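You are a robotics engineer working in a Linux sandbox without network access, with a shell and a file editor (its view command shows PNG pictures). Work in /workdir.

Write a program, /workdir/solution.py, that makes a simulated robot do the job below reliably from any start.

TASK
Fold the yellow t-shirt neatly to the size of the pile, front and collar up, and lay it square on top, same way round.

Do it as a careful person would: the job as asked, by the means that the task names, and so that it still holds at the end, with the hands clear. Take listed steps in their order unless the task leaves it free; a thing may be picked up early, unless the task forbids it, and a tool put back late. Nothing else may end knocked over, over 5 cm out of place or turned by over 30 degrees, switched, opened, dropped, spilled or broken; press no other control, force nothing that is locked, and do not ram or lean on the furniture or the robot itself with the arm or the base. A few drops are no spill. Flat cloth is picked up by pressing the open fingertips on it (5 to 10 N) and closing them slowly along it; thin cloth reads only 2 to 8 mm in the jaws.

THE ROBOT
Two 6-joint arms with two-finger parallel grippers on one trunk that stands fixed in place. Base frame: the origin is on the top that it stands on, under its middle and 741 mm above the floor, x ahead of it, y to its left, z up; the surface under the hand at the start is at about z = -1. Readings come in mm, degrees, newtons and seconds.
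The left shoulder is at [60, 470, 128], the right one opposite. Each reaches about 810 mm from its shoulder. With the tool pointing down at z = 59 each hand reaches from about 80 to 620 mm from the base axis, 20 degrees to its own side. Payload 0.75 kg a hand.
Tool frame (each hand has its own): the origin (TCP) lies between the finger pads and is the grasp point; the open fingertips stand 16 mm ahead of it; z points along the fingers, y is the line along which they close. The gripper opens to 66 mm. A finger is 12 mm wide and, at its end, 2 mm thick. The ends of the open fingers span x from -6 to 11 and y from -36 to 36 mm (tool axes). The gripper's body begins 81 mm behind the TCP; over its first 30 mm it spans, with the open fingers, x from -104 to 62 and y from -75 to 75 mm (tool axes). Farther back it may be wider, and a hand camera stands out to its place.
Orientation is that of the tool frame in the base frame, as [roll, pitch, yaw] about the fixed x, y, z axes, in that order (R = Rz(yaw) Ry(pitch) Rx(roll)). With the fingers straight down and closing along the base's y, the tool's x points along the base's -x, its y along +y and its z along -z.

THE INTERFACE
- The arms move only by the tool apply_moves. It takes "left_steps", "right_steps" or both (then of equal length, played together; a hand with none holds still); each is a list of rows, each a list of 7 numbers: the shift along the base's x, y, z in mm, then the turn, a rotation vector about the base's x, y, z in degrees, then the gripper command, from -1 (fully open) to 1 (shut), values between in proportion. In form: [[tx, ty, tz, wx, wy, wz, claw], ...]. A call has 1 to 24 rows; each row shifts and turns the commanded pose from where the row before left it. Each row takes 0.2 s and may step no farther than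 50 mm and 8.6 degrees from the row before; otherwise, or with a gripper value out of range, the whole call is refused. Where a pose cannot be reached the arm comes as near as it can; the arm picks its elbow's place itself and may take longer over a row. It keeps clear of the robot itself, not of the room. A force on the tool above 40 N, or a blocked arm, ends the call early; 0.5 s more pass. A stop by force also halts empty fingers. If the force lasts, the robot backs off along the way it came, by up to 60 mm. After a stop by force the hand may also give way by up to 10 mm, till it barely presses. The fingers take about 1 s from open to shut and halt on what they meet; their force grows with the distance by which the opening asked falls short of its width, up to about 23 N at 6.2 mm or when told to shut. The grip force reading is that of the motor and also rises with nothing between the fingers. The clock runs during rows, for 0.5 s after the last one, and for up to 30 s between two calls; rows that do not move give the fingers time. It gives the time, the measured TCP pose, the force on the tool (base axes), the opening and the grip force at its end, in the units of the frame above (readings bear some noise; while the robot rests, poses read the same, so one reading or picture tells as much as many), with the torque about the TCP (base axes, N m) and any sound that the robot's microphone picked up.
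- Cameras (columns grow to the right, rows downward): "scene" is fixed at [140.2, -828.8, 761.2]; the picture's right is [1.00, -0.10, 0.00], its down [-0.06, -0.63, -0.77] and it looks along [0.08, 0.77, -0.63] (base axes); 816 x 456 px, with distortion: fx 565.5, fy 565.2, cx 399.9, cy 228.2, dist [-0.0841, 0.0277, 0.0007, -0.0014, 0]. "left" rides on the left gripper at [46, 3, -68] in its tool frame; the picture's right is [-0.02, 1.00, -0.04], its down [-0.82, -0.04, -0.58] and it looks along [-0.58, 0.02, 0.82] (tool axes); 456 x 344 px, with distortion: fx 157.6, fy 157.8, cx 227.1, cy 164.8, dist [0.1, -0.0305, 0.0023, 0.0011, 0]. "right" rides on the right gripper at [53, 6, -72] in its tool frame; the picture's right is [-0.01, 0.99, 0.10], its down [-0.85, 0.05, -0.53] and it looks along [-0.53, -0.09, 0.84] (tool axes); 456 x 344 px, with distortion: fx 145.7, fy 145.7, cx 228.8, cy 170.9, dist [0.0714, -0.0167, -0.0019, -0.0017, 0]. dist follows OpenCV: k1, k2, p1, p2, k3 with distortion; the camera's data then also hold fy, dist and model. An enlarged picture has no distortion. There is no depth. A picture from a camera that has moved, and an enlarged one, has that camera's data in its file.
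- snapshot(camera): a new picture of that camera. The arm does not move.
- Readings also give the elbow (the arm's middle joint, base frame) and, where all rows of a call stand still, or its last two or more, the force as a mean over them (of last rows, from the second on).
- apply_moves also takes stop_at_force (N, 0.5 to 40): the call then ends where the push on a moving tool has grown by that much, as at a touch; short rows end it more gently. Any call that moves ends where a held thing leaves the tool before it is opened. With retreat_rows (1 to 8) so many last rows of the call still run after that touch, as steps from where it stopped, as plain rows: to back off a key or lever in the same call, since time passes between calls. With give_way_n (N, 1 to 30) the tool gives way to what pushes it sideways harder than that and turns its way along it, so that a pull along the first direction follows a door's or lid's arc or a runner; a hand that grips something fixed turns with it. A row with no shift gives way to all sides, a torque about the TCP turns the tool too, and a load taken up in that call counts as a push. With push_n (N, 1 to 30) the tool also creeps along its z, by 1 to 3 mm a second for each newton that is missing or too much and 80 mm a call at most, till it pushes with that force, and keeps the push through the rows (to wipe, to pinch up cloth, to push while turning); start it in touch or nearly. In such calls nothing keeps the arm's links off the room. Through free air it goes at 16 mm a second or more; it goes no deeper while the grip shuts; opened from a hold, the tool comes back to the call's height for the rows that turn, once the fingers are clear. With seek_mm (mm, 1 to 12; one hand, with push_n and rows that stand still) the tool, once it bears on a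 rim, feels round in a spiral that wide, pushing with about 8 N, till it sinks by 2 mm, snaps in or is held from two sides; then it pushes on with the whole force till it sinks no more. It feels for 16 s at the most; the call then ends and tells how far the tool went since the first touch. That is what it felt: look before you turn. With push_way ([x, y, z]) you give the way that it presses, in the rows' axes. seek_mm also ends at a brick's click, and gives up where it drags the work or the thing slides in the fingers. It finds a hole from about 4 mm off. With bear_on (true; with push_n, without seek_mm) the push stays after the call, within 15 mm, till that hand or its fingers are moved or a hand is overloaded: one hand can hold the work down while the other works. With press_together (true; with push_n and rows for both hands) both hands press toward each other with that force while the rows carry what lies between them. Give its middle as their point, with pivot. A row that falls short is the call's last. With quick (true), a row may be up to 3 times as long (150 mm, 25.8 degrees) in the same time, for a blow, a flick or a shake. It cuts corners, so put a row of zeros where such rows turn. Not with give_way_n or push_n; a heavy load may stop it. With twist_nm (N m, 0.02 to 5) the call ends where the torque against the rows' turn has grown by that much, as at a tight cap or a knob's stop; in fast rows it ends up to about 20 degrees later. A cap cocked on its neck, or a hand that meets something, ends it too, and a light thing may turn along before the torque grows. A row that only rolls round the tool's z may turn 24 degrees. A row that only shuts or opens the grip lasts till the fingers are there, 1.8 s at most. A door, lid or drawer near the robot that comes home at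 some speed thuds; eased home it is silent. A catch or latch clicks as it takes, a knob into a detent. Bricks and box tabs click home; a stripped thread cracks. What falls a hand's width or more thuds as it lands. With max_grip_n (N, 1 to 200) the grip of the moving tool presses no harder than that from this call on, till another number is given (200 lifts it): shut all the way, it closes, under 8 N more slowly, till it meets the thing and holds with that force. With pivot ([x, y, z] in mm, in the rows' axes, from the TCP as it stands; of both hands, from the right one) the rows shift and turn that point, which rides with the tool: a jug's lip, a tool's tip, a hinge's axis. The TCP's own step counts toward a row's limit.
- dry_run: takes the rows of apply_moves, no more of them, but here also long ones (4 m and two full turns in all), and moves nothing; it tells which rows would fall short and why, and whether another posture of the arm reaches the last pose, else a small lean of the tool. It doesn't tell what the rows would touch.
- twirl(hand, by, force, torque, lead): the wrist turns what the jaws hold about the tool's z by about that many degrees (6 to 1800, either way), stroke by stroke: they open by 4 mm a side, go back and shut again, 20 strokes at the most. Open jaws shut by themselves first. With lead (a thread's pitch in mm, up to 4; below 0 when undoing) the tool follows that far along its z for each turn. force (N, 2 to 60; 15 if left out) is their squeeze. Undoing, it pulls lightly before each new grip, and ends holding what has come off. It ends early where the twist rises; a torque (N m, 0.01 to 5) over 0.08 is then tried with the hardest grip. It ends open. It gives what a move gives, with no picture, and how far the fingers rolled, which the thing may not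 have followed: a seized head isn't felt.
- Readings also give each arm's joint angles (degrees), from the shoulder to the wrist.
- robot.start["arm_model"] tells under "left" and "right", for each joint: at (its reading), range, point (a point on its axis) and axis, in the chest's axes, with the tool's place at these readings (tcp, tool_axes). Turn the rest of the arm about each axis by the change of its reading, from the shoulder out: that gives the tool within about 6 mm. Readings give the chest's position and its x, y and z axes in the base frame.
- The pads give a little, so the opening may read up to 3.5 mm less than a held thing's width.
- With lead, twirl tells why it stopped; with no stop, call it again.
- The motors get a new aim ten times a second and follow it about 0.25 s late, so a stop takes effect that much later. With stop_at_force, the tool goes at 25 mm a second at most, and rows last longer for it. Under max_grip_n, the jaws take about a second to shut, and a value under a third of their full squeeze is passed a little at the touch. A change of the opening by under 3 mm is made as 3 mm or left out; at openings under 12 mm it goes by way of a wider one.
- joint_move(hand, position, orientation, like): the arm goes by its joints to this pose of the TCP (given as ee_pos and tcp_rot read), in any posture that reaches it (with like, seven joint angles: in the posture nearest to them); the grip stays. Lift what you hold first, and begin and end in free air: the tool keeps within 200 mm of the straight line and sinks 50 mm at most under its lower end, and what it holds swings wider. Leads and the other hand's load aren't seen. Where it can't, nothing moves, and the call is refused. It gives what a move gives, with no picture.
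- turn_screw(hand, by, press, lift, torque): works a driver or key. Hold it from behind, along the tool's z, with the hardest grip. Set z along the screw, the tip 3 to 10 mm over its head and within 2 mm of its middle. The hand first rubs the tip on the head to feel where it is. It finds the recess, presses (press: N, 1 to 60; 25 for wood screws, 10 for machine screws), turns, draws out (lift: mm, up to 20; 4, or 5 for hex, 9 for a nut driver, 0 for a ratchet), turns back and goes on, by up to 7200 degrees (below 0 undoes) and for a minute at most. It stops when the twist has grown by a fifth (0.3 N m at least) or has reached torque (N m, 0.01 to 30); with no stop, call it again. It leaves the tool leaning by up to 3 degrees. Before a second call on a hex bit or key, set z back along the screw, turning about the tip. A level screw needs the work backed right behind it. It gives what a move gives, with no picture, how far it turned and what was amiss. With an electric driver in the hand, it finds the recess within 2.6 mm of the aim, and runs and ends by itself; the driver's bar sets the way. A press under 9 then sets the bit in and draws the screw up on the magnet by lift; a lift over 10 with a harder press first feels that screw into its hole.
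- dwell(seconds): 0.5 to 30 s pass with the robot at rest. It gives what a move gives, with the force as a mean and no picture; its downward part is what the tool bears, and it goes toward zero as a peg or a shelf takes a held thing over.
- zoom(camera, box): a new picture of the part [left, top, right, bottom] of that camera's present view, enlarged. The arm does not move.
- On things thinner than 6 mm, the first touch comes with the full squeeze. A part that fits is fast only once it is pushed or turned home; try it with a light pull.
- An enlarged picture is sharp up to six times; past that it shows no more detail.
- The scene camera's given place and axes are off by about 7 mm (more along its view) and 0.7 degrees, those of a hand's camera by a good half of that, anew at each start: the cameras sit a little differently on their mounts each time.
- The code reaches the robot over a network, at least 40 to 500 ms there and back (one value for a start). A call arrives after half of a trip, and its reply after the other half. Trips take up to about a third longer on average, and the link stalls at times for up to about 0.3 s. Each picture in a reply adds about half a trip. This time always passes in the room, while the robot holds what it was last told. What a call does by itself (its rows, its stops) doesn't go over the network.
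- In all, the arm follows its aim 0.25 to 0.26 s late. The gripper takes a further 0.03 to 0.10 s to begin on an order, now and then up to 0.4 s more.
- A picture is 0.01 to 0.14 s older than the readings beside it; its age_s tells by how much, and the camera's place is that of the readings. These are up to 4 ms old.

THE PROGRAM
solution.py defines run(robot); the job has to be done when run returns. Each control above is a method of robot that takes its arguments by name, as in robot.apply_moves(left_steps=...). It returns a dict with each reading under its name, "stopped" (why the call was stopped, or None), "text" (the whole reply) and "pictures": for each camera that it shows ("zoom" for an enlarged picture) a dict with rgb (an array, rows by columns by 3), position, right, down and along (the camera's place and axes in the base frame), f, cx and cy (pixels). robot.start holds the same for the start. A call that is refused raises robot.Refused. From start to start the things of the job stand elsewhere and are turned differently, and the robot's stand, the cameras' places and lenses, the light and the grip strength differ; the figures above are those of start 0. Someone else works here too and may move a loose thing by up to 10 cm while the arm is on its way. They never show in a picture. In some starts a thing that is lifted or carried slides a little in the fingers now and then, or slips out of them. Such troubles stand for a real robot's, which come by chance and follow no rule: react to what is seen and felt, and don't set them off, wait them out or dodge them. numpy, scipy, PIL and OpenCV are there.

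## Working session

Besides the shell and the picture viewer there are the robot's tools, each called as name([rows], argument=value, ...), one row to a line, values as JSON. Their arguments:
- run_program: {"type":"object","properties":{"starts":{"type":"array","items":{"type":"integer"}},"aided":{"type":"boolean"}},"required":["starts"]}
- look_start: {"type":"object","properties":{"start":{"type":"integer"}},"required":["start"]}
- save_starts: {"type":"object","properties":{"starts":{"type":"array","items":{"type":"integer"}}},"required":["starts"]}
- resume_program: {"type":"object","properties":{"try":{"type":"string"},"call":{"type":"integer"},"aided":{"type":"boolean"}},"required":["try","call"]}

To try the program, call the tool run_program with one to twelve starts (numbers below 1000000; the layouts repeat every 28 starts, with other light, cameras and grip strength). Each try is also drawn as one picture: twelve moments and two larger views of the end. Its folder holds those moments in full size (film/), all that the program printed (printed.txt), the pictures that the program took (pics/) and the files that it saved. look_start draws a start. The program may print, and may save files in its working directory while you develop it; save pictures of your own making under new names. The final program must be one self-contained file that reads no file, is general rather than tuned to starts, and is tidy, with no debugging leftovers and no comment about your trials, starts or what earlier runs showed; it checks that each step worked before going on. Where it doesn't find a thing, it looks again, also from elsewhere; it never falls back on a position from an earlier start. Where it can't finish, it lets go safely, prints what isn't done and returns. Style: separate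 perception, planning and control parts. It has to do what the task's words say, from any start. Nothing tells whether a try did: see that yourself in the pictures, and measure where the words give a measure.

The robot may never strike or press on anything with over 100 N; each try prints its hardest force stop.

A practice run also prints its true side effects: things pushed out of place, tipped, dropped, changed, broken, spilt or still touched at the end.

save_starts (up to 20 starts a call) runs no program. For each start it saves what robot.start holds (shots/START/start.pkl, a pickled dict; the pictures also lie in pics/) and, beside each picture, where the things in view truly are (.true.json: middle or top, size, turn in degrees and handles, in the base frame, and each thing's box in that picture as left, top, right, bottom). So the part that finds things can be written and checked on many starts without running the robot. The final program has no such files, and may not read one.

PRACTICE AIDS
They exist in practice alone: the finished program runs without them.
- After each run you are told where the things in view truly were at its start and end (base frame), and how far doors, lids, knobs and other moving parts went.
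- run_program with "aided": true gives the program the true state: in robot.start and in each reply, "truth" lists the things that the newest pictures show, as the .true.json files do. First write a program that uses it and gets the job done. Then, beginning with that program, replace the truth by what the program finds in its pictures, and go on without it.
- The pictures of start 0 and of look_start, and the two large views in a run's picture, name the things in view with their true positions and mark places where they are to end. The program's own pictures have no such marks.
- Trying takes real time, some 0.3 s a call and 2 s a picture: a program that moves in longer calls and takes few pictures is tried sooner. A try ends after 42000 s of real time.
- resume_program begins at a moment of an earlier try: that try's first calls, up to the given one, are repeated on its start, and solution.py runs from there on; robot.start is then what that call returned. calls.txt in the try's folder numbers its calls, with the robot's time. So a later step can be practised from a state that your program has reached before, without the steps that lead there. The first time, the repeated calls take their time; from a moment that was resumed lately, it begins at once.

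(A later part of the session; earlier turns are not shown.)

```bash
cd /workdir && python3 -c "
import json,pickle,cv2,numpy as np
ims=[]
for i in list(range(30))+[56]:
    t=json.load(open(f'shots/{i}/pics/000_scene.true.json'))
    s=pickle.load(open(f'shots/{i}/start.pkl','rb'))
    p=s['pictures']['scene']
    print('==',i,'cam',p['position'],p['along'],p['f'],p['rgb'].shape,'sh',s['arm_model']['left']['point'][1],s['arm_model']['right']['point'][1], s['left_ee_pos'], s['right_ee_pos'])
    for th in t['things']:
        if 'corners' in th: print('  ',th['name'],th['centre'],'open',th['lies_open'],'top',th['top_z'],'neck',th['neck'], th['own_corners'])
        else: print('  ',th['name'],th['centre'],th.get('size'),th.get('yaw'),th.get('foot_top_z'))
    im=p['rgb'][:,:,::-1].copy(); cv2.putText(im,str(i),(10,40),0,1.3,(0,0,255),3); ims.append(cv2.resize(im,(612,342)))
ims+= [ims[0]*0]*5
for k in range(3):
    cv2.imwrite(f'pics/m{k}.png',np.vstack([np.hstack(ims[k*12+r*3:k*12+r*3+3]) for r in range(4)]))
"; python3 -c "
import pkgutil; print([m.name for m in pkgutil.iter_modules() if 'site-packages' in str(m.module_finder) or 'dist-packages' in str(m.module_finder)])"
```

```text
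== 0 cam [ 140.2 -828.8  761.2] [ 0.0759  0.7689 -0.6348] 565.5 (456, 816, 3) sh [60.0, 470.0, 0.0] [60.0, -470.0, 0.0] [306.2, 427.3, 355.2] [394.4, -469.7, 202.2]
   yellow t-shirt [142.0, 112.0, 24.0] open 0.24 top 72.0 neck [93.0, 217.0, 0.0] [[161.0, 114.0, 0.0], [106.0, 152.0, 0.0], [71.0, 175.0, 4.0], [233.0, 74.0, 0.0]]
   price sign [512.0, -276.0, 50.0] [150.0, 52.0, 103.0] -145.0 [-1.0, 102.0]
   picnic flask [317.0, -833.0, 85.0] [57.0, 57.0, 172.0] -84.0 [-1.0, 171.0]
   paper plates box [629.0, -790.0, 159.0] [200.0, 80.0, 200.0] -76.0 [59.0, 259.0]
   folded yellow t-shirt [99.0, -229.0, 51.0] [189.0, 229.0, 21.0] -104.0 [40.0, 61.0]
   folded yellow t-shirt [107.0, -234.0, 30.0] [189.0, 229.0, 21.0] -103.0 [17.0, 42.0]
   folded yellow t-shirt [102.0, -226.0, 9.0] [189.0, 229.0, 21.0] -105.0 [-4.0, 21.0]
   picnic beaker [223.0, -842.0, 40.0] [57.0, 57.0, 82.0] -84.0 [-1.0, 81.0]
== 1 cam [-144.9  376.1  754.6] [ 0.4809 -0.4759 -0.7363] 589.7 (456, 816, 3) sh [60.0, 470.0, 0.0] [60.0, -470.0, 0.0] [345.8, 234.7, 222.1] [346.3, -59.4, 220.0]
   yellow t-shirt [246.0, 58.0, 20.0] open 0.24 top 67.0 neck [297.0, 161.0, -4.0] [[258.0, 44.0, -4.0], [254.0, 110.0, -4.0], [250.0, 152.0, 0.0], [272.0, -38.0, -5.0]]
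   folded yellow t-shirt [247.0, -297.0, 46.0] [189.0, 229.0, 21.0] -100.0 [36.0, 57.0]
   folded yellow t-shirt [257.0, -304.0, 25.0] [189.0, 229.0, 21.0] -99.0 [13.0, 37.0]
   folded yellow t-shirt [251.0, -300.0, 4.0] [189.0, 229.0, 21.0] -101.0 [-8.0, 17.0]
   price sign [544.0, -377.0, 46.0] [150.0, 52.0, 103.0] -97.0 [-6.0, 97.0]
== 2 cam [-558.   129.7  725.2] [ 0.8109 -0.1171 -0.5734] 561.1 (456, 816, 3) sh [60.0, 470.0, 0.0] [60.0, -470.0, 0.0] [307.5, 363.9, 331.0] [394.1, -469.0, 201.5]
   yellow t-shirt [176.0, 89.0, 18.0] open 0.24 top 66.0 neck [164.0, 204.0, -6.0] [[194.0, 85.0, -6.0], [154.0, 138.0, -6.0], [129.0, 172.0, -2.0], [249.0, 23.0, -6.0]]
   price sign [435.0, -389.0, 44.0] [150.0, 52.0, 103.0] -61.0 [-7.0, 96.0]
   folded yellow t-shirt [157.0, -200.0, 45.0] [189.0, 229.0, 21.0] -69.0 [34.0, 55.0]
   folded yellow t-shirt [167.0, -202.0, 24.0] [189.0, 229.0, 21.0] -68.0 [11.0, 36.0]
   paper plates box [506.0, -855.0, 153.0] [200.0, 80.0, 200.0] -85.0 [53.0, 253.0]
   folded yellow t-shirt [160.0, -197.0, 3.0] [189.0, 229.0, 21.0] -71.0 [-10.0, 15.0]
   picnic flask [191.0, -849.0, 79.0] [57.0, 57.0, 172.0] -93.0 [-7.0, 165.0]
== 3 cam [-126.   454.   922.1] [ 0.2927 -0.5825 -0.7583] 578.1 (456, 816, 3) sh [60.0, 470.0, 0.0] [60.0, -470.0, 0.0] [361.0, 409.8, 281.0] [394.1, -469.8, 201.5]
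   yellow t-shirt [155.0, 106.0, 16.0] open 0.24 top 63.0 neck [137.0, 220.0, -8.0] [[174.0, 102.0, -9.0], [131.0, 154.0, -8.0], [104.0, 186.0, -4.0], [232.0, 44.0, -9.0]]
   price sign [438.0, -257.0, 42.0] [150.0, 52.0, 103.0] -131.0 [-10.0, 93.0]
   folded yellow t-shirt [192.0, -200.0, 42.0] [189.0, 229.0, 21.0] -56.0 [32.0, 53.0]
   paper plates box [583.0, -788.0, 150.0] [200.0, 80.0, 200.0] -81.0 [50.0, 250.0]
   picnic flask [268.0, -802.0, 76.0] [57.0, 57.0, 172.0] -89.0 [-10.0, 162.0]
   folded yellow t-shirt [201.0, -200.0, 21.0] [189.0, 229.0, 21.0] -55.0 [9.0, 33.0]
   folded yellow t-shirt [193.0, -199.0, 0.0] [189.0, 229.0, 21.0] -58.0 [-12.0, 13.0]
   picnic beaker [173.0, -803.0, 31.0] [57.0, 57.0, 82.0] -89.0 [-10.0, 72.0]
== 4 cam [ -20.2 -269.2  783.8] [ 0.2681  0.5475 -0.7927] 592.6 (456, 816, 3) sh [60.0, 470.0, 0.0] [60.0, -470.0, 0.0] [388.0, 340.6, 258.2] [279.7, -63.4, 259.9]
   yellow t-shirt [239.0, 80.0, 17.0] open 0.24 top 64.0 neck [279.0, 188.0, -8.0] [[253.0, 68.0, -8.0], [241.0, 134.0, -8.0], [233.0, 175.0, -4.0], [275.0, -12.0, -8.0]]
   folded yellow t-shirt [203.0, -224.0, 43.0] [189.0, 229.0, 21.0] -76.0 [32.0, 53.0]
   folded yellow t-shirt [213.0, -226.0, 22.0] [189.0, 229.0, 21.0] -75.0 [9.0, 34.0]
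   folded yellow t-shirt [207.0, -220.0, 1.0] [189.0, 229.0, 21.0] -78.0 [-11.0, 13.0]
== 5 cam [-713.   199.6 1166.7] [ 0.6828 -0.0952 -0.7244] 566.7 (456, 816, 3) sh [60.0, 470.0, 0.0] [60.0, -470.0, 0.0] [314.1, 487.0, 345.6] [394.2, -469.0, 202.1]
   yellow t-shirt [143.0, 124.0, 20.0] open 0.24 top 67.0 neck [132.0, 238.0, -4.0] [[161.0, 119.0, -5.0], [122.0, 173.0, -5.0], [97.0, 207.0, -1.0], [215.0, 56.0, -5.0]]
   price sign [402.0, -281.0, 46.0] [150.0, 52.0, 103.0] -89.0 [-6.0, 97.0]
   folded yellow t-shirt [158.0, -221.0, 46.0] [189.0, 229.0, 21.0] -82.0 [36.0, 56.0]
   folded yellow t-shirt [170.0, -216.0, 25.0] [189.0, 229.0, 21.0] -81.0 [12.0, 37.0]
   paper plates box [503.0, -834.0, 154.0] [200.0, 80.0, 200.0] -83.0 [54.0, 254.0]
   folded yellow t-shirt [164.0, -212.0, 4.0] [189.0, 229.0, 21.0] -84.0 [-8.0, 17.0]
   picnic flask [188.0, -839.0, 80.0] [57.0, 57.0, 172.0] -91.0 [-6.0, 166.0]
== 6 cam [-466.9  199.2  581.9] [ 0.8218 -0.1574 -0.5475] 572.3 (456, 816, 3) sh [60.0, 470.0, 0.0] [60.0, -470.0, 0.0] [286.8, 305.7, 313.3] [287.9, 3.7, 222.4]
   yellow t-shirt [73.0, 190.0, 22.0] open 0.24 top 69.0 neck [44.0, 301.0, -2.0] [[92.0, 187.0, -3.0], [45.0, 235.0, -3.0], [14.0, 264.0, 1.0], [155.0, 135.0, -3.0]]
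   folded yellow t-shirt [185.0, -263.0, 48.0] [189.0, 229.0, 21.0] -89.0 [38.0, 58.0]
   folded yellow t-shirt [196.0, -268.0, 27.0] [189.0, 229.0, 21.0] -88.0 [14.0, 39.0]
   folded yellow t-shirt [189.0, -264.0, 6.0] [189.0, 229.0, 21.0] -90.0 [-6.0, 19.0]
   price sign [486.0, -265.0, 48.0] [150.0, 52.0, 103.0] -36.0 [-4.0, 99.0]
== 7 cam [-132.   566.6  806.4] [ 0.3268 -0.6587 -0.6778] 561.1 (456, 816, 3) sh [60.0, 470.0, 0.0] [60.0, -470.0, 0.0] [338.9, 398.9, 294.9] [394.5, -469.0, 202.0]
   yellow t-shirt [204.0, 181.0, 22.0] open 0.24 top 70.0 neck [169.0, 290.0, -2.0] [[223.0, 180.0, -2.0], [173.0, 225.0, -2.0], [141.0, 252.0, 2.0], [289.0, 131.0, -3.0]]
   price sign [485.0, -336.0, 48.0] [150.0, 52.0, 103.0] -102.0 [-4.0, 99.0]
   paper plates box [516.0, -834.0, 156.0] [200.0, 80.0, 200.0] -88.0 [56.0, 256.0]
   folded yellow t-shirt [121.0, -223.0, 48.0] [189.0, 229.0, 21.0] -127.0 [38.0, 59.0]
   folded yellow t-shirt [126.0, -226.0, 27.0] [189.0, 229.0, 21.0] -125.0 [15.0, 40.0]
   picnic flask [202.0, -809.0, 82.0] [57.0, 57.0, 172.0] -96.0 [-4.0, 168.0]
   folded yellow t-shirt [124.0, -219.0, 6.0] [189.0, 229.0, 21.0] -128.0 [-6.0, 19.0]
== 8 cam [-113.8  498.3  632. ] [ 0.4086 -0.6951 -0.5915] 555.5 (456, 816, 3) sh [60.0, 470.0, 0.0] [60.0, -470.0, 0.0] [298.9, 189.2, 256.0] [344.1, -71.4, 222.1]
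   yellow t-shirt [247.0, 51.0, 22.0] open 0.24 top 70.0 neck [222.0, 163.0, -2.0] [[266.0, 48.0, -2.0], [220.0, 97.0, -2.0], [191.0, 127.0, 2.0], [327.0, -7.0, -2.0]]
   folded yellow t-shirt [295.0, -275.0, 49.0] [189.0, 229.0, 21.0] -65.0 [38.0, 59.0]
   folded yellow t-shirt [305.0, -273.0, 27.0] [189.0, 229.0, 21.0] -64.0 [15.0, 40.0]
   folded yellow t-shirt [298.0, -269.0, 7.0] [189.0, 229.0, 21.0] -67.0 [-6.0, 19.0]
   price sign [581.0, -307.0, 48.0] [150.0, 52.0, 103.0] -33.0 [-3.0, 100.0]
== 9 cam [-362.3  531.4  704. ] [ 0.5755 -0.5923 -0.5639] 589.7 (456, 816, 3) sh [60.0, 470.0, 0.0] [60.0, -470.0, 0.0] [311.6, 421.1, 277.8] [394.3, -469.4, 201.8]
   yellow t-shirt [215.0, 191.0, 21.0] open 0.24 top 69.0 neck [206.0, 305.0, -3.0] [[233.0, 186.0, -3.0], [195.0, 241.0, -3.0], [171.0, 275.0, 1.0], [286.0, 122.0, -4.0]]
   price sign [468.0, -354.0, 47.0] [150.0, 52.0, 103.0] -115.0 [-4.0, 99.0]
   paper plates box [550.0, -808.0, 156.0] [200.0, 80.0, 200.0] -84.0 [56.0, 256.0]
   folded yellow t-shirt [114.0, -218.0, 48.0] [189.0, 229.0, 21.0] -86.0 [37.0, 58.0]
   folded yellow t-shirt [127.0, -213.0, 26.0] [189.0, 229.0, 21.0] -85.0 [14.0, 39.0]
   folded yellow t-shirt [121.0, -211.0, 6.0] [189.0, 229.0, 21.0] -87.0 [-7.0, 18.0]
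== 10 cam [-244.9  511.7  549.3] [ 0.515  -0.7158 -0.4716] 578.1 (456, 816, 3) sh [60.0, 470.0, 0.0] [60.0, -470.0, 0.0] [311.9, 167.1, 224.5] [338.6, -94.6, 224.0]
   yellow t-shirt [188.0, 55.0, 23.0] open 0.24 top 70.0 neck [182.0, 170.0, -1.0] [[206.0, 49.0, -1.0], [169.0, 105.0, -1.0], [146.0, 140.0, 3.0], [258.0, -15.0, -2.0]]
   folded yellow t-shirt [149.0, -265.0, 49.0] [189.0, 229.0, 21.0] -101.0 [39.0, 60.0]
   folded yellow t-shirt [158.0, -275.0, 28.0] [189.0, 229.0, 21.0] -100.0 [16.0, 40.0]
   folded yellow t-shirt [153.0, -267.0, 7.0] [189.0, 229.0, 21.0] -103.0 [-5.0, 20.0]
   price sign [450.0, -372.0, 49.0] [150.0, 52.0, 103.0] -68.0 [-3.0, 100.0]
== 11 cam [167.7 657.  903. ] [ 0.0788 -0.6262 -0.7757] 501.4 (456, 816, 3) sh [60.0, 470.0, 0.0] [60.0, -470.0, 0.0] [389.2, 461.0, 277.6] [393.8, -470.5, 201.5]
   yellow t-shirt [227.0, 139.0, 19.0] open 0.24 top 66.0 neck [263.0, 249.0, -5.0] [[242.0, 127.0, -6.0], [228.0, 193.0, -5.0], [218.0, 234.0, -1.0], [267.0, 49.0, -6.0]]
   price sign [456.0, -342.0, 45.0] [150.0, 52.0, 103.0] -64.0 [-7.0, 96.0]
   folded yellow t-shirt [226.0, -265.0, 45.0] [189.0, 229.0, 21.0] -69.0 [35.0, 56.0]
   folded yellow t-shirt [235.0, -267.0, 24.0] [189.0, 229.0, 21.0] -67.0 [12.0, 36.0]
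   folded yellow t-shirt [228.0, -264.0, 3.0] [189.0, 229.0, 21.0] -70.0 [-9.0, 16.0]
   paper plates box [492.0, -821.0, 153.0] [200.0, 80.0, 200.0] -88.0 [53.0, 253.0]
   picnic flask [178.0, -798.0, 79.0] [57.0, 57.0, 172.0] -96.0 [-7.0, 165.0]
== 12 cam [-295.7  287.4  934.2] [ 0.5816 -0.2144 -0.7847] 578.1 (456, 816, 3) sh [60.0, 470.0, 0.0] [60.0, -470.0, 0.0] [383.9, 416.7, 272.9] [394.5, -468.8, 202.2]
   yellow t-shirt [101.0, 117.0, 17.0] open 0.24 top 65.0 neck [135.0, 227.0, -7.0] [[116.0, 105.0, -7.0], [101.0, 170.0, -7.0], [91.0, 211.0, -3.0], [142.0, 27.0, -8.0]]
   price sign [529.0, -288.0, 43.0] [150.0, 52.0, 103.0] -52.0 [-8.0, 95.0]
   folded yellow t-shirt [212.0, -247.0, 44.0] [189.0, 229.0, 21.0] -53.0 [33.0, 54.0]
   folded yellow t-shirt [221.0, -246.0, 22.0] [189.0, 229.0, 21.0] -52.0 [10.0, 35.0]
   folded yellow t-shirt [213.0, -246.0, 2.0] [189.0, 229.0, 21.0] -55.0 [-11.0, 14.0]
   picnic flask [310.0, -813.0, 78.0] [57.0, 57.0, 172.0] -86.0 [-8.0, 164.0]
   paper plates box [623.0, -780.0, 152.0] [200.0, 80.0, 200.0] -78.0 [52.0, 252.0]
== 13 cam [ 107.8 -335.7  718.4] [-0.0622  0.6999 -0.7115] 555.5 (456, 816, 3) sh [60.0, 470.0, 0.0] [60.0, -470.0, 0.0] [316.5, 469.5, 317.6] [286.4, 4.2, 219.8]
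   yellow t-shirt [227.0, 161.0, 21.0] open 0.24 top 68.0 neck [181.0, 266.0, -3.0] [[246.0, 162.0, -4.0], [192.0, 201.0, -4.0], [158.0, 226.0, 0.0], [317.0, 120.0, -4.0]]
   folded yellow t-shirt [249.0, -205.0, 47.0] [189.0, 229.0, 21.0] -102.0 [37.0, 57.0]
   folded yellow t-shirt [257.0, -212.0, 26.0] [189.0, 229.0, 21.0] -101.0 [13.0, 38.0]
   folded yellow t-shirt [252.0, -203.0, 5.0] [189.0, 229.0, 21.0] -104.0 [-7.0, 18.0]
   price sign [573.0, -225.0, 47.0] [150.0, 52.0, 103.0] -111.0 [-5.0, 98.0]
== 14 cam [ 583.9 -698.   694.2] [-0.4053  0.6716 -0.6202] 473.7 (456, 816, 3) sh [60.0, 470.0, 0.0] [60.0, -470.0, 0.0] [243.6, 341.3, 356.2] [394.5, -469.2, 202.0]
   yellow t-shirt [180.0, 159.0, 23.0] open 0.24 top 70.0 neck [122.0, 259.0, -2.0] [[199.0, 163.0, -2.0], [141.0, 195.0, -2.0], [103.0, 216.0, 2.0], [274.0, 129.0, -2.0]]
   price sign [552.0, -229.0, 49.0] [150.0, 52.0, 103.0] -117.0 [-3.0, 100.0]
   picnic flask [333.0, -824.0, 83.0] [57.0, 57.0, 172.0] -84.0 [-3.0, 169.0]
   paper plates box [645.0, -781.0, 157.0] [200.0, 80.0, 200.0] -76.0 [57.0, 257.0]
   folded yellow t-shirt [104.0, -173.0, 49.0] [189.0, 229.0, 21.0] -98.0 [39.0, 59.0]
   folded yellow t-shirt [114.0, -182.0, 28.0] [189.0, 229.0, 21.0] -97.0 [15.0, 40.0]
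== 15 cam [443.4 559.  822.5] [-0.4152 -0.5727 -0.7069] 589.7 (456, 816, 3) sh [60.0, 470.0, 0.0] [60.0, -470.0, 0.0] [315.5, 472.8, 319.3] [287.0, 1.6, 220.2]
   yellow t-shirt [197.0, 92.0, 20.0] open 0.24 top 68.0 neck [212.0, 206.0, -4.0] [[214.0, 83.0, -4.0], [188.0, 145.0, -4.0], [171.0, 184.0, 0.0], [253.0, 11.0, -4.0]]
   folded yellow t-shirt [165.0, -234.0, 47.0] [189.0, 229.0, 21.0] -96.0 [36.0, 57.0]
   folded yellow t-shirt [175.0, -243.0, 26.0] [189.0, 229.0, 21.0] -95.0 [13.0, 38.0]
   folded yellow t-shirt [169.0, -237.0, 5.0] [189.0, 229.0, 21.0] -97.0 [-8.0, 17.0]
   price sign [512.0, -214.0, 46.0] [150.0, 52.0, 103.0] -53.0 [-5.0, 98.0]
== 16 cam [-137.9  378.1  764. ] [ 0.457  -0.4915 -0.7414] 566.7 (456, 816, 3) sh [60.0, 470.0, 0.0] [60.0, -470.0, 0.0] [275.3, 223.7, 316.4] [348.8, -43.1, 221.4]
   yellow t-shirt [234.0, 15.0, 22.0] open 0.24 top 69.0 neck [284.0, 119.0, -2.0] [[247.0, 2.0, -3.0], [241.0, 68.0, -3.0], [238.0, 110.0, 1.0], [261.0, -80.0, -3.0]]
   folded yellow t-shirt [276.0, -285.0, 48.0] [189.0, 229.0, 21.0] -61.0 [38.0, 58.0]
   folded yellow t-shirt [285.0, -286.0, 27.0] [189.0, 229.0, 21.0] -60.0 [14.0, 39.0]
   folded yellow t-shirt [278.0, -285.0, 6.0] [189.0, 229.0, 21.0] -62.0 [-6.0, 19.0]
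   price sign [542.0, -320.0, 48.0] [150.0, 52.0, 103.0] -150.0 [-4.0, 99.0]
== 17 cam [ 141.1 -739.7  820.5] [ 0.0854  0.6917 -0.7171] 522.6 (456, 816, 3) sh [60.0, 470.0, 0.0] [60.0, -470.0, 0.0] [291.2, 301.8, 343.1] [394.0, -469.8, 201.7]
   yellow t-shirt [182.0, 112.0, 24.0] open 0.24 top 72.0 neck [176.0, 226.0, 0.0] [[200.0, 106.0, 0.0], [163.0, 162.0, 0.0], [140.0, 197.0, 4.0], [251.0, 41.0, 0.0]]
   price sign [565.0, -233.0, 50.0] [150.0, 52.0, 103.0] -69.0 [-1.0, 102.0]
   picnic flask [316.0, -792.0, 85.0] [57.0, 57.0, 172.0] -85.0 [-1.0, 171.0]
   paper plates box [629.0, -753.0, 159.0] [200.0, 80.0, 200.0] -77.0 [59.0, 259.0]
   folded yellow t-shirt [130.0, -203.0, 51.0] [189.0, 229.0, 21.0] -66.0 [40.0, 61.0]
   folded yellow t-shirt [141.0, -201.0, 29.0] [189.0, 229.0, 21.0] -65.0 [17.0, 42.0]
   folded yellow t-shirt [134.0, -197.0, 9.0] [189.0, 229.0, 21.0] -67.0 [-4.0, 21.0]
== 18 cam [-304.2  501.6  601.1] [ 0.679  -0.5448 -0.4922] 561.1 (456, 816, 3) sh [60.0, 470.0, 0.0] [60.0, -470.0, 0.0] [267.3, 323.2, 331.1] [286.9, -9.7, 224.3]
   yellow t-shirt [276.0, 110.0, 25.0] open 0.24 top 72.0 neck [303.0, 222.0, 0.0] [[291.0, 99.0, 0.0], [272.0, 163.0, 0.0], [259.0, 203.0, 4.0], [323.0, 23.0, 0.0]]
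   folded yellow t-shirt [224.0, -270.0, 51.0] [189.0, 229.0, 21.0] -70.0 [41.0, 61.0]
   folded yellow t-shirt [234.0, -273.0, 30.0] [189.0, 229.0, 21.0] -69.0 [17.0, 42.0]
   folded yellow t-shirt [226.0, -270.0, 9.0] [189.0, 229.0, 21.0] -72.0 [-3.0, 21.0]
   price sign [426.0, -310.0, 51.0] [150.0, 52.0, 103.0] -100.0 [-1.0, 102.0]
== 19 cam [-312.6  342.3  779.3] [ 0.6598 -0.3432 -0.6685] 578.1 (456, 816, 3) sh [60.0, 470.0, 0.0] [60.0, -470.0, 0.0] [281.8, 309.9, 336.5] [393.8, -469.8, 201.4]
   yellow t-shirt [207.0, 97.0, 18.0] open 0.24 top 65.0 neck [197.0, 211.0, -6.0] [[225.0, 91.0, -7.0], [187.0, 146.0, -6.0], [162.0, 180.0, -2.0], [278.0, 29.0, -7.0]]
   price sign [497.0, -260.0, 44.0] [150.0, 52.0, 103.0] -103.0 [-8.0, 95.0]
   picnic flask [314.0, -775.0, 78.0] [57.0, 57.0, 172.0] -87.0 [-8.0, 164.0]
   paper plates box [629.0, -751.0, 152.0] [200.0, 80.0, 200.0] -79.0 [52.0, 252.0]
   folded yellow t-shirt [129.0, -225.0, 44.0] [189.0, 229.0, 21.0] -112.0 [34.0, 55.0]
   folded yellow t-shirt [136.0, -228.0, 23.0] [189.0, 229.0, 21.0] -111.0 [11.0, 35.0]
   folded yellow t-shirt [132.0, -219.0, 2.0] [189.0, 229.0, 21.0] -114.0 [-10.0, 15.0]
   picnic beaker [125.0, -784.0, 33.0] [57.0, 57.0, 82.0] -87.0 [-8.0, 74.0]
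== 20 cam [-432.4  147.2  788.6] [ 0.7326 -0.1497 -0.664 ] 578.1 (456, 816, 3) sh [60.0, 470.0, 0.0] [60.0, -470.0, 0.0] [268.5, 322.3, 337.7] [394.5, -469.7, 202.1]
   yellow t-shirt [246.0, 130.0, 22.0] open 0.24 top 69.0 neck [288.0, 237.0, -2.0] [[260.0, 117.0, -3.0], [250.0, 183.0, -3.0], [242.0, 225.0, 1.0], [281.0, 37.0, -3.0]]
   price sign [509.0, -329.0, 48.0] [150.0, 52.0, 103.0] -53.0 [-4.0, 99.0]
   paper plates box [502.0, -815.0, 156.0] [200.0, 80.0, 200.0] -87.0 [56.0, 256.0]
   folded yellow t-shirt [137.0, -238.0, 48.0] [189.0, 229.0, 21.0] -83.0 [38.0, 58.0]
   folded yellow t-shirt [149.0, -234.0, 27.0] [189.0, 229.0, 21.0] -82.0 [14.0, 39.0]
   folded yellow t-shirt [143.0, -228.0, 6.0] [189.0, 229.0, 21.0] -85.0 [-6.0, 19.0]
   picnic flask [187.0, -796.0, 82.0] [57.0, 57.0, 172.0] -95.0 [-4.0, 168.0]
== 21 cam [ -29.6 -390.   741.1] [ 0.2239  0.6286 -0.7448] 572.3 (456, 816, 3) sh [60.0, 470.0, 0.0] [60.0, -470.0, 0.0] [311.9, 166.0, 224.8] [336.8, -99.2, 224.1]
   yellow t-shirt [197.0, 35.0, 23.0] open 0.24 top 71.0 neck [187.0, 149.0, -1.0] [[215.0, 29.0, -1.0], [177.0, 84.0, -1.0], [152.0, 118.0, 3.0], [269.0, -33.0, -2.0]]
   folded yellow t-shirt [174.0, -245.0, 50.0] [189.0, 229.0, 21.0] -106.0 [39.0, 60.0]
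   folded yellow t-shirt [182.0, -253.0, 28.0] [189.0, 229.0, 21.0] -105.0 [16.0, 41.0]
   folded yellow t-shirt [178.0, -244.0, 8.0] [189.0, 229.0, 21.0] -107.0 [-5.0, 20.0]
   price sign [517.0, -423.0, 49.0] [150.0, 52.0, 103.0] -54.0 [-2.0, 101.0]
== 22 cam [-373.   286.6  816.8] [ 0.6732 -0.2431 -0.6984] 595.6 (456, 816, 3) sh [60.0, 470.0, 0.0] [60.0, -470.0, 0.0] [333.0, 363.6, 309.6] [394.8, -468.6, 202.1]
   yellow t-shirt [149.0, 177.0, 22.0] open 0.24 top 70.0 neck [158.0, 292.0, -2.0] [[166.0, 169.0, -2.0], [137.0, 229.0, -2.0], [118.0, 267.0, 2.0], [208.0, 98.0, -3.0]]
   price sign [514.0, -304.0, 48.0] [150.0, 52.0, 103.0] -72.0 [-3.0, 100.0]
   folded yellow t-shirt [156.0, -268.0, 48.0] [189.0, 229.0, 21.0] -122.0 [38.0, 59.0]
   folded yellow t-shirt [162.0, -271.0, 27.0] [189.0, 229.0, 21.0] -121.0 [15.0, 40.0]
   folded yellow t-shirt [159.0, -263.0, 7.0] [189.0, 229.0, 21.0] -123.0 [-6.0, 19.0]
   paper plates box [567.0, -807.0, 157.0] [200.0, 80.0, 200.0] -83.0 [57.0, 257.0]
   picnic flask [252.0, -810.0, 83.0] [57.0, 57.0, 172.0] -91.0 [-3.0, 169.0]
   picnic beaker [157.0, -808.0, 38.0] [57.0, 57.0, 82.0] -91.0 [-3.0, 79.0]
== 23 cam [-361.7   89.9  975.3] [ 0.6186 -0.048  -0.7843] 583.8 (456, 816, 3) sh [60.0, 470.0, 0.0] [60.0, -470.0, 0.0] [315.3, 483.1, 283.6] [395.9, -471.2, 277.4]
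   yellow t-shirt [155.0, 224.0, 23.0] open 0.24 top 70.0 neck [135.0, 337.0, -2.0] [[173.0, 220.0, -2.0], [130.0, 271.0, -2.0], [103.0, 303.0, 2.0], [232.0, 162.0, -2.0]]
   picnic flask [370.0, -749.0, 83.0] [57.0, 57.0, 172.0] -84.0 [-3.0, 169.0]
   paper plates box [682.0, -704.0, 157.0] [200.0, 80.0, 200.0] -76.0 [57.0, 257.0]
   picnic beaker [276.0, -760.0, 38.0] [57.0, 57.0, 82.0] -84.0 [-3.0, 79.0]
   folded yellow t-shirt [146.0, -253.0, 49.0] [189.0, 229.0, 21.0] -76.0 [38.0, 59.0]
   folded yellow t-shirt [157.0, -247.0, 28.0] [189.0, 229.0, 21.0] -75.0 [15.0, 40.0]
   price sign [605.0, -189.0, 48.0] [150.0, 52.0, 103.0] -110.0 [-3.0, 100.0]
   folded yellow t-shirt [150.0, -244.0, 7.0] [189.0, 229.0, 21.0] -77.0 [-5.0, 19.0]
   picnic beaker [182.0, -771.0, 38.0] [57.0, 57.0, 82.0] -84.0 [-3.0, 79.0]
== 24 cam [  -1.5 -452.   639.1] [ 0.0522  0.8025 -0.5944] 555.5 (456, 816, 3) sh [60.0, 470.0, 0.0] [60.0, -470.0, 0.0] [378.8, 440.3, 307.5] [287.5, 1.5, 224.5]
   yellow t-shirt [189.0, 131.0, 25.0] open 0.24 top 72.0 neck [221.0, 241.0, 1.0] [[204.0, 120.0, 0.0], [188.0, 184.0, 0.0], [177.0, 225.0, 4.0], [232.0, 42.0, 0.0]]
   folded yellow t-shirt [260.0, -196.0, 51.0] [189.0, 229.0, 21.0] -75.0 [41.0, 61.0]
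   folded yellow t-shirt [272.0, -190.0, 30.0] [189.0, 229.0, 21.0] -74.0 [17.0, 42.0]
   folded yellow t-shirt [265.0, -186.0, 9.0] [189.0, 229.0, 21.0] -77.0 [-3.0, 22.0]
   price sign [537.0, -270.0, 51.0] [150.0, 52.0, 103.0] -62.0 [-1.0, 102.0]
== 25 cam [-322.1  545.8  775.1] [ 0.4658 -0.6335 -0.6179] 561.1 (456, 816, 3) sh [60.0, 470.0, 0.0] [60.0, -470.0, 0.0] [331.3, 450.7, 267.1] [394.2, -469.5, 201.9]
   yellow t-shirt [129.0, 127.0, 17.0] open 0.24 top 64.0 neck [130.0, 242.0, -7.0] [[147.0, 120.0, -7.0], [114.0, 178.0, -7.0], [92.0, 214.0, -3.0], [194.0, 52.0, -8.0]]
   folded yellow t-shirt [232.0, -228.0, 43.0] [189.0, 229.0, 21.0] -80.0 [33.0, 54.0]
   price sign [573.0, -244.0, 43.0] [150.0, 52.0, 103.0] -127.0 [-9.0, 94.0]
   folded yellow t-shirt [244.0, -223.0, 22.0] [189.0, 229.0, 21.0] -79.0 [10.0, 35.0]
   folded yellow t-shirt [238.0, -221.0, 1.0] [189.0, 229.0, 21.0] -81.0 [-11.0, 14.0]
   picnic flask [352.0, -843.0, 77.0] [57.0, 57.0, 172.0] -85.0 [-9.0, 163.0]
   paper plates box [665.0, -803.0, 151.0] [200.0, 80.0, 200.0] -76.0 [51.0, 251.0]
   picnic beaker [258.0, -852.0, 33.0] [57.0, 57.0, 82.0] -85.0 [-9.0, 74.0]
== 26 cam [ 105.1 -423.1  654.1] [-0.0587  0.7717 -0.6333] 572.3 (456, 816, 3) sh [60.0, 470.0, 0.0] [60.0, -470.0, 0.0] [340.8, 366.2, 287.5] [286.3, -1.8, 222.8]
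   yellow t-shirt [177.0, 155.0, 23.0] open 0.24 top 70.0 neck [138.0, 264.0, -1.0] [[196.0, 155.0, -1.0], [145.0, 198.0, -1.0], [112.0, 225.0, 3.0], [263.0, 108.0, -2.0]]
   folded yellow t-shirt [249.0, -216.0, 49.0] [189.0, 229.0, 21.0] -99.0 [39.0, 60.0]
   folded yellow t-shirt [258.0, -224.0, 28.0] [189.0, 229.0, 21.0] -98.0 [16.0, 40.0]
   folded yellow t-shirt [252.0, -216.0, 7.0] [189.0, 229.0, 21.0] -101.0 [-5.0, 20.0]
   price sign [546.0, -304.0, 49.0] [150.0, 52.0, 103.0] -56.0 [-3.0, 100.0]
== 27 cam [-307.9  511.7  734.3] [ 0.5767 -0.5103 -0.638 ] 601.5 (456, 816, 3) sh [60.0, 470.0, 0.0] [60.0, -470.0, 0.0] [290.4, 375.1, 278.1] [286.3, 6.7, 216.1]
   yellow t-shirt [171.0, 41.0, 20.0] open 0.24 top 67.0 neck [218.0, 146.0, -5.0] [[185.0, 28.0, -5.0], [177.0, 94.0, -5.0], [172.0, 136.0, -1.0], [201.0, -53.0, -5.0]]
   folded yellow t-shirt [128.0, -203.0, 46.0] [189.0, 229.0, 21.0] -104.0 [35.0, 56.0]
   folded yellow t-shirt [136.0, -213.0, 25.0] [189.0, 229.0, 21.0] -103.0 [12.0, 37.0]
   folded yellow t-shirt [131.0, -205.0, 4.0] [189.0, 229.0, 21.0] -106.0 [-8.0, 16.0]
   price sign [477.0, -281.0, 45.0] [150.0, 52.0, 103.0] -62.0 [-6.0, 97.0]
== 28 cam [ 142.8 -819.1  764.1] [ 0.0725  0.7621 -0.6433] 545.4 (456, 816, 3) sh [60.0, 470.0, 0.0] [60.0, -470.0, 0.0] [367.7, 383.7, 297.0] [394.3, -469.8, 201.7]
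   yellow t-shirt [142.0, 112.0, 24.0] open 0.24 top 72.0 neck [93.0, 217.0, 0.0] [[161.0, 114.0, 0.0], [106.0, 152.0, 0.0], [71.0, 175.0, 4.0], [233.0, 74.0, 0.0]]
   price sign [512.0, -276.0, 50.0] [150.0, 52.0, 103.0] -145.0 [-1.0, 102.0]
   paper plates box [629.0, -790.0, 159.0] [200.0, 80.0, 200.0] -76.0 [59.0, 259.0]
   folded yellow t-shirt [99.0, -229.0, 51.0] [189.0, 229.0, 21.0] -104.0 [40.0, 61.0]
   folded yellow t-shirt [107.0, -234.0, 30.0] [189.0, 229.0, 21.0] -103.0 [17.0, 42.0]
   folded yellow t-shirt [102.0, -226.0, 9.0] [189.0, 229.0, 21.0] -105.0 [-4.0, 21.0]
== 29 cam [  26.6 -409.9  636.6] [ 0.1741  0.7572 -0.6296] 589.7 (456, 816, 3) sh [60.0, 470.0, 0.0] [60.0, -470.0, 0.0] [292.0, 200.7, 297.6] [282.7, -51.4, 241.8]
   yellow t-shirt [246.0, 58.0, 20.0] open 0.24 top 67.0 neck [297.0, 161.0, -4.0] [[258.0, 44.0, -4.0], [254.0, 110.0, -4.0], [250.0, 152.0, 0.0], [272.0, -38.0, -5.0]]
   folded yellow t-shirt [248.0, -296.0, 46.0] [189.0, 229.0, 21.0] -100.0 [36.0, 57.0]
   folded yellow t-shirt [257.0, -304.0, 25.0] [189.0, 229.0, 21.0] -99.0 [13.0, 37.0]
   folded yellow t-shirt [251.0, -300.0, 4.0] [189.0, 229.0, 21.0] -101.0 [-8.0, 17.0]
== 56 cam [-390.6  173.5  926.4] [ 0.6035 -0.0494 -0.7959] 595.6 (456, 816, 3) sh [60.0, 470.0, 0.0] [60.0, -470.0, 0.0] [327.7, 389.4, 294.8] [394.4, -469.6, 201.7]
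   yellow t-shirt [142.0, 112.0, 24.0] open 0.24 top 72.0 neck [93.0, 217.0, 0.0] [[161.0, 114.0, 0.0], [106.0, 152.0, 0.0], [71.0, 175.0, 4.0], [233.0, 74.0, 0.0]]
   price sign [512.0, -276.0, 50.0] [150.0, 52.0, 103.0] -145.0 [-1.0, 102.0]
   picnic flask [317.0, -833.0, 85.0] [57.0, 57.0, 172.0] -84.0 [-1.0, 171.0]
   paper plates box [629.0, -790.0, 159.0] [200.0, 80.0, 200.0] -76.0 [59.0, 259.0]
   folded yellow t-shirt [99.0, -229.0, 51.0] [189.0, 229.0, 21.0] -104.0 [40.0, 61.0]
   folded yellow t-shirt [107.0, -234.0, 30.0] [189.0, 229.0, 21.0] -103.0 [17.0, 42.0]
   folded yellow t-shirt [102.0, -226.0, 9.0] [189.0, 229.0, 21.0] -105.0 [-4.0, 21.0]
['OpenGL', 'PIL', 'absl', 'etils', 'fsspec', 'glfw', 'importlib_resources', 'mujoco', 'numpy', 'scipy', 'typing_extensions', 'zipp']
```

View /workdir/pics/m0.png

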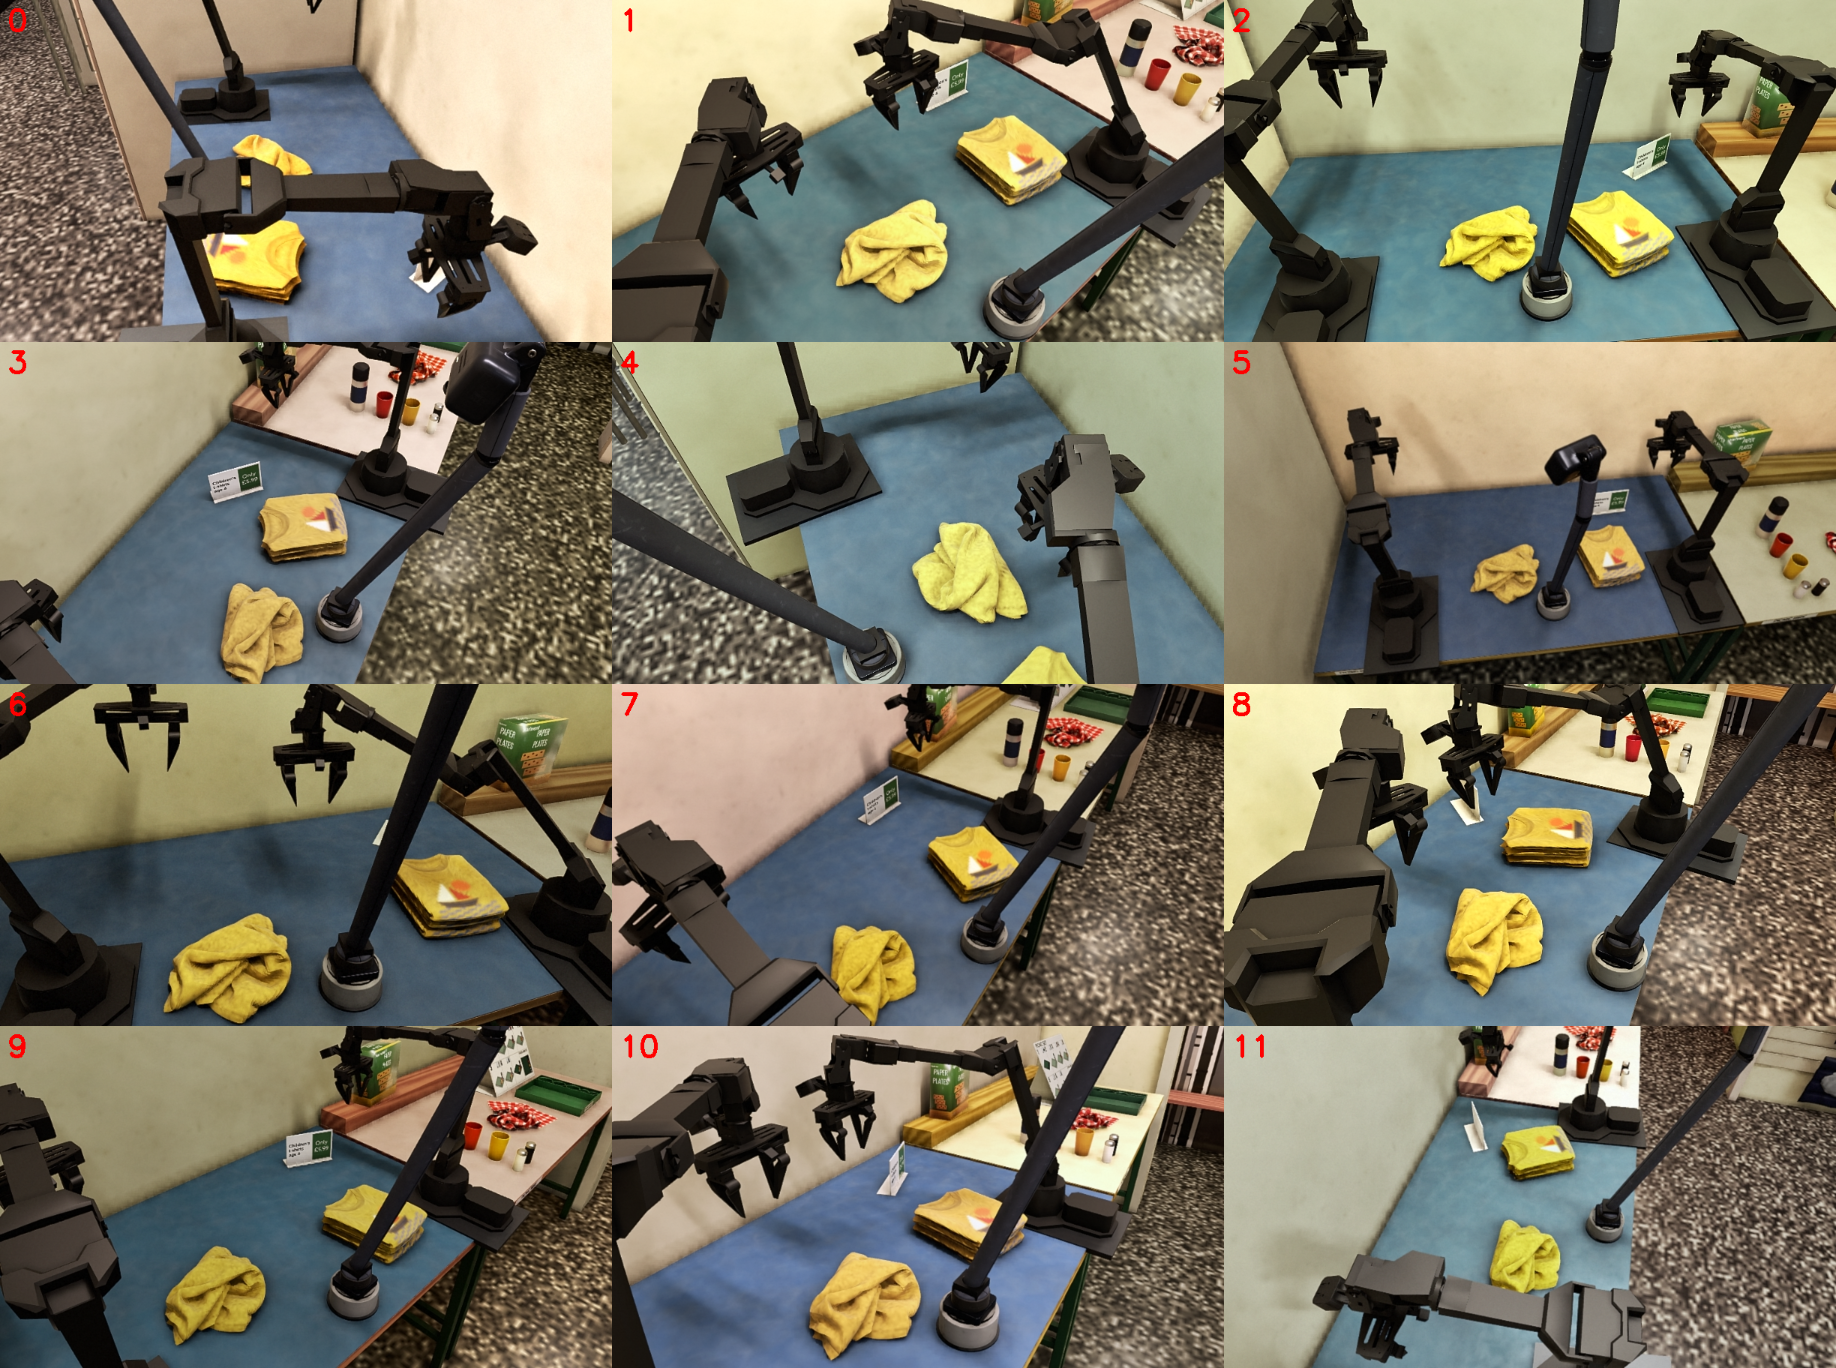

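View /workdir/pics/m1.png

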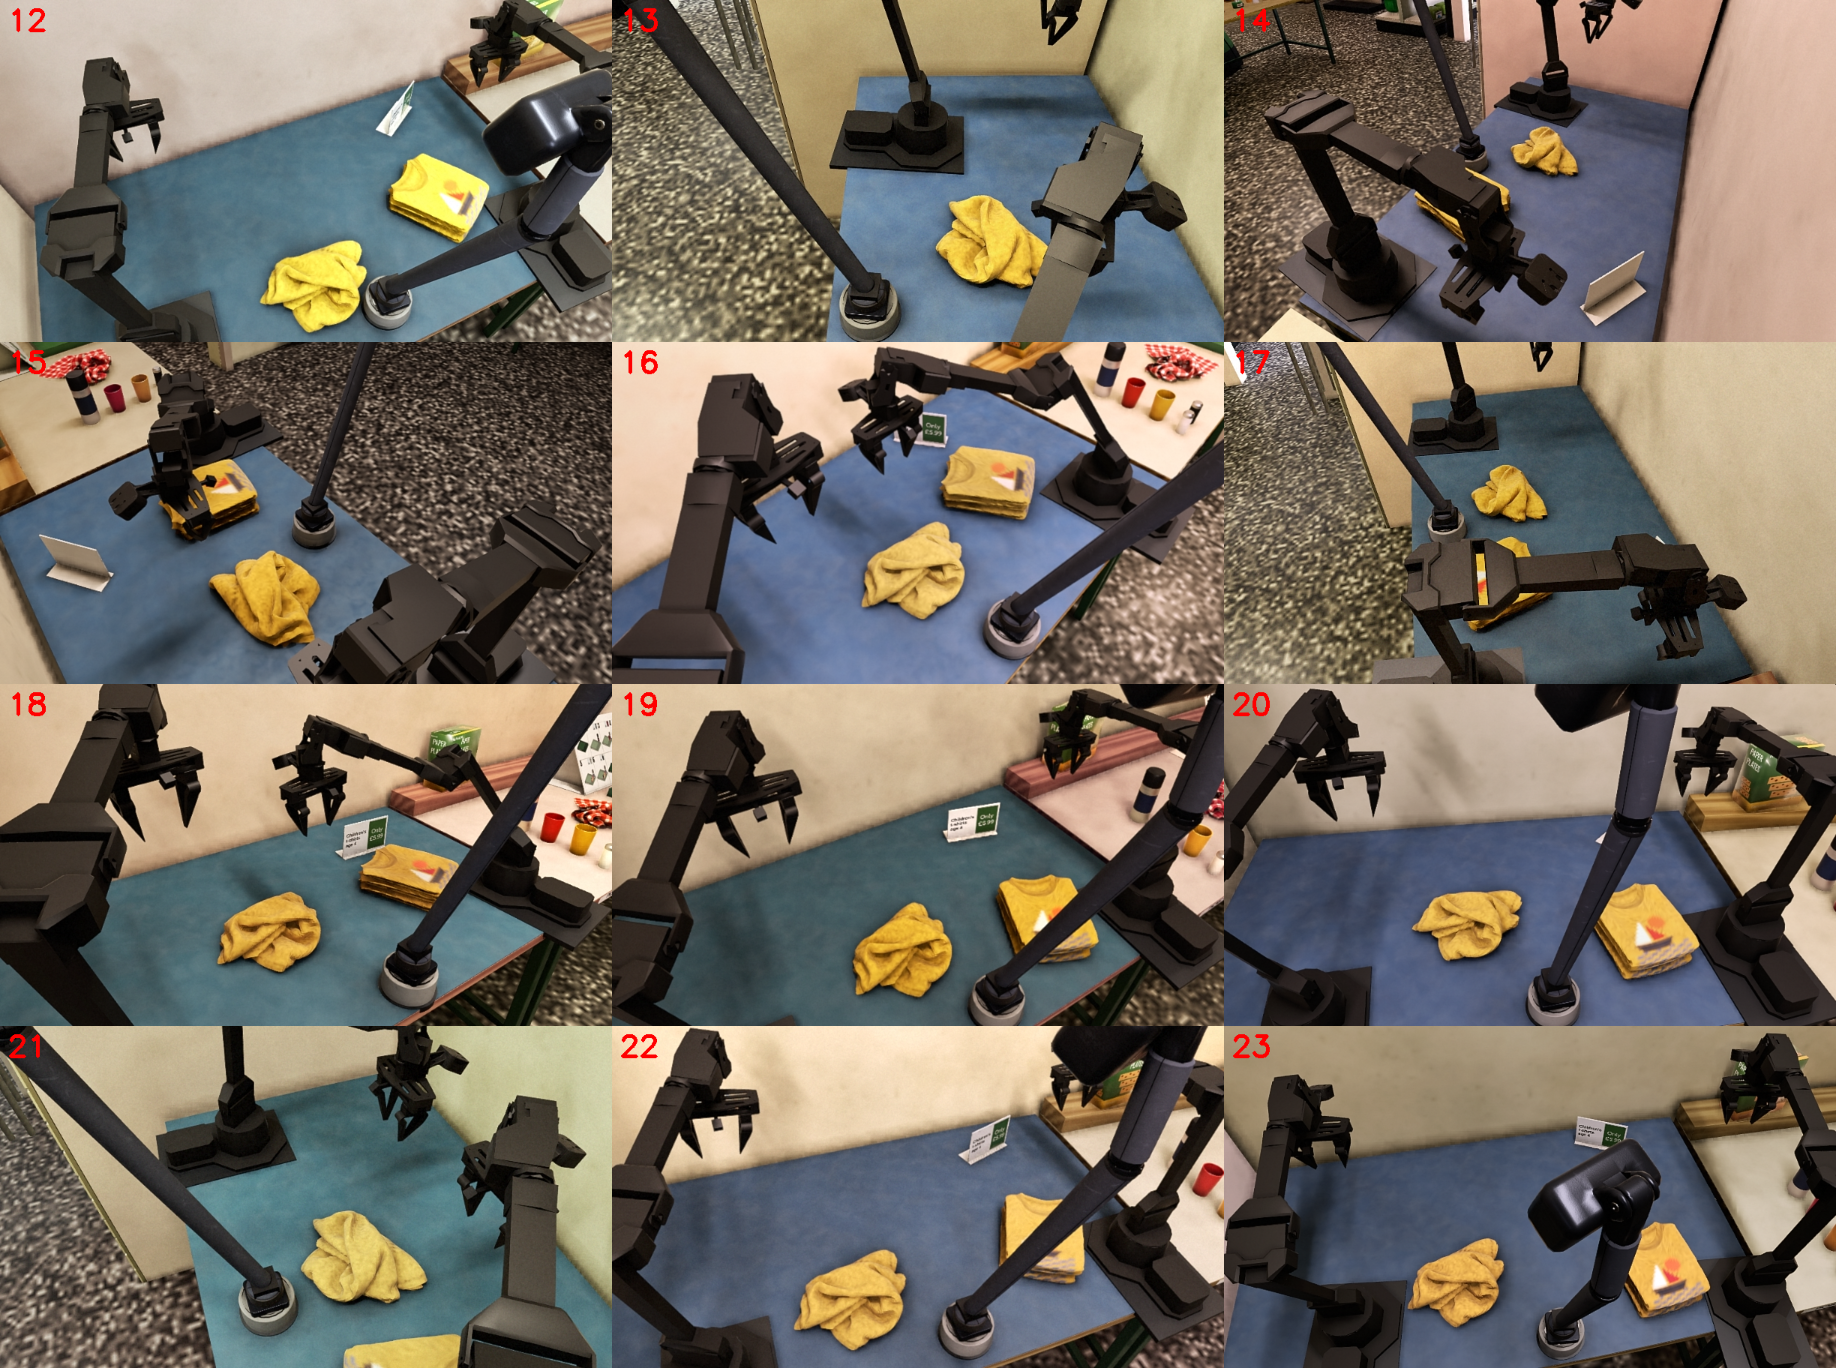

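```bash
cd /workdir && python3 -c "
import mujoco,sys; print(mujoco.__version__, sys.version)"; lscpu | head -20; df -h /workdir
```

```text
3.10.0 3.13.15 (main, Aug  5 2026, 12:25:43) [GCC 15.3.0]
Filesystem      Size  Used Avail Use% Mounted on
/dev/vda        252G  1.5G   80G   2% /bash: lscpu: command not found
```

```bash
mkdir -p /workdir/dev && cd /workdir && cat > solution.py <<'EOF'
import numpy as np, pickle, time
from scipy.spatial.transform import Rotation as Rot

def run(robot):
    st = {'r': robot.start}
    print(robot.start.keys())
    print(robot.start.get('truth'))
    cmd = {h: [np.array(robot.start[h+'_ee_pos'],float), Rot.from_euler('xyz', robot.start[h+'_tcp_rot'], degrees=True)] for h in ('left','right')}
    def go(h, p, R, claw=-1, **kw):
        d = np.array(p,float)-cmd[h][0]; w=(R*cmd[h][1].inv()).as_rotvec(degrees=True)
        n = int(max(1,np.ceil(np.linalg.norm(d)/40), np.ceil(np.linalg.norm(w)/8)))
        t=time.time()
        r = robot.apply_moves(**{h+'_steps': [list(d/n)+list(w/n)+[claw]]*n}, **kw)
        print('real', time.time()-t, list(r['pictures']), r['text'])
        cmd[h]=[np.array(p,float),R]
        return r
    down = Rot.from_euler('xyz',[180,0,180],degrees=True)
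    look = Rot.from_euler('y',30,degrees=True)*down
    sh=[t for t in robot.start['truth'] if t['name']=='yellow t-shirt'][0]
    c=sh['centre']
    go('right',[380,-470,300],down)
    r=go('left',[c[0]+20,c[1],150],look)
    print(r.keys())
    t=time.time(); r=robot.snapshot(camera='left'); print(time.time()-t, r['text'], r.keys())
    t=time.time(); r=robot.zoom(camera='scene', box=[270,240,480,420]); print(time.time()-t, r['text'], {k:(v if k!='rgb' else v.shape) for k,v in r['pictures']['zoom'].items()})
    t=time.time(); r=robot.zoom(camera='left', box=[128,60,328,260]); print(time.time()-t, r['text'], {k:(v if k!='rgb' else v.shape) for k,v in r['pictures']['zoom'].items()})
    r=go('left',[330,150,350],look)
    t=time.time(); r=robot.zoom(camera='left', box=[0,0,456,344]); print(time.time()-t, r['text'], {k:(v if k!='rgb' else v.shape) for k,v in r['pictures']['zoom'].items()})
    r=robot.dry_run(left_steps=[[0,-500,0,0,0,0,-1]]); print(r)
    r=robot.dry_run(left_steps=[[-300,-100,0,0,0,0,-1]]); print(r)
EOF
```

```text
(no output)
```

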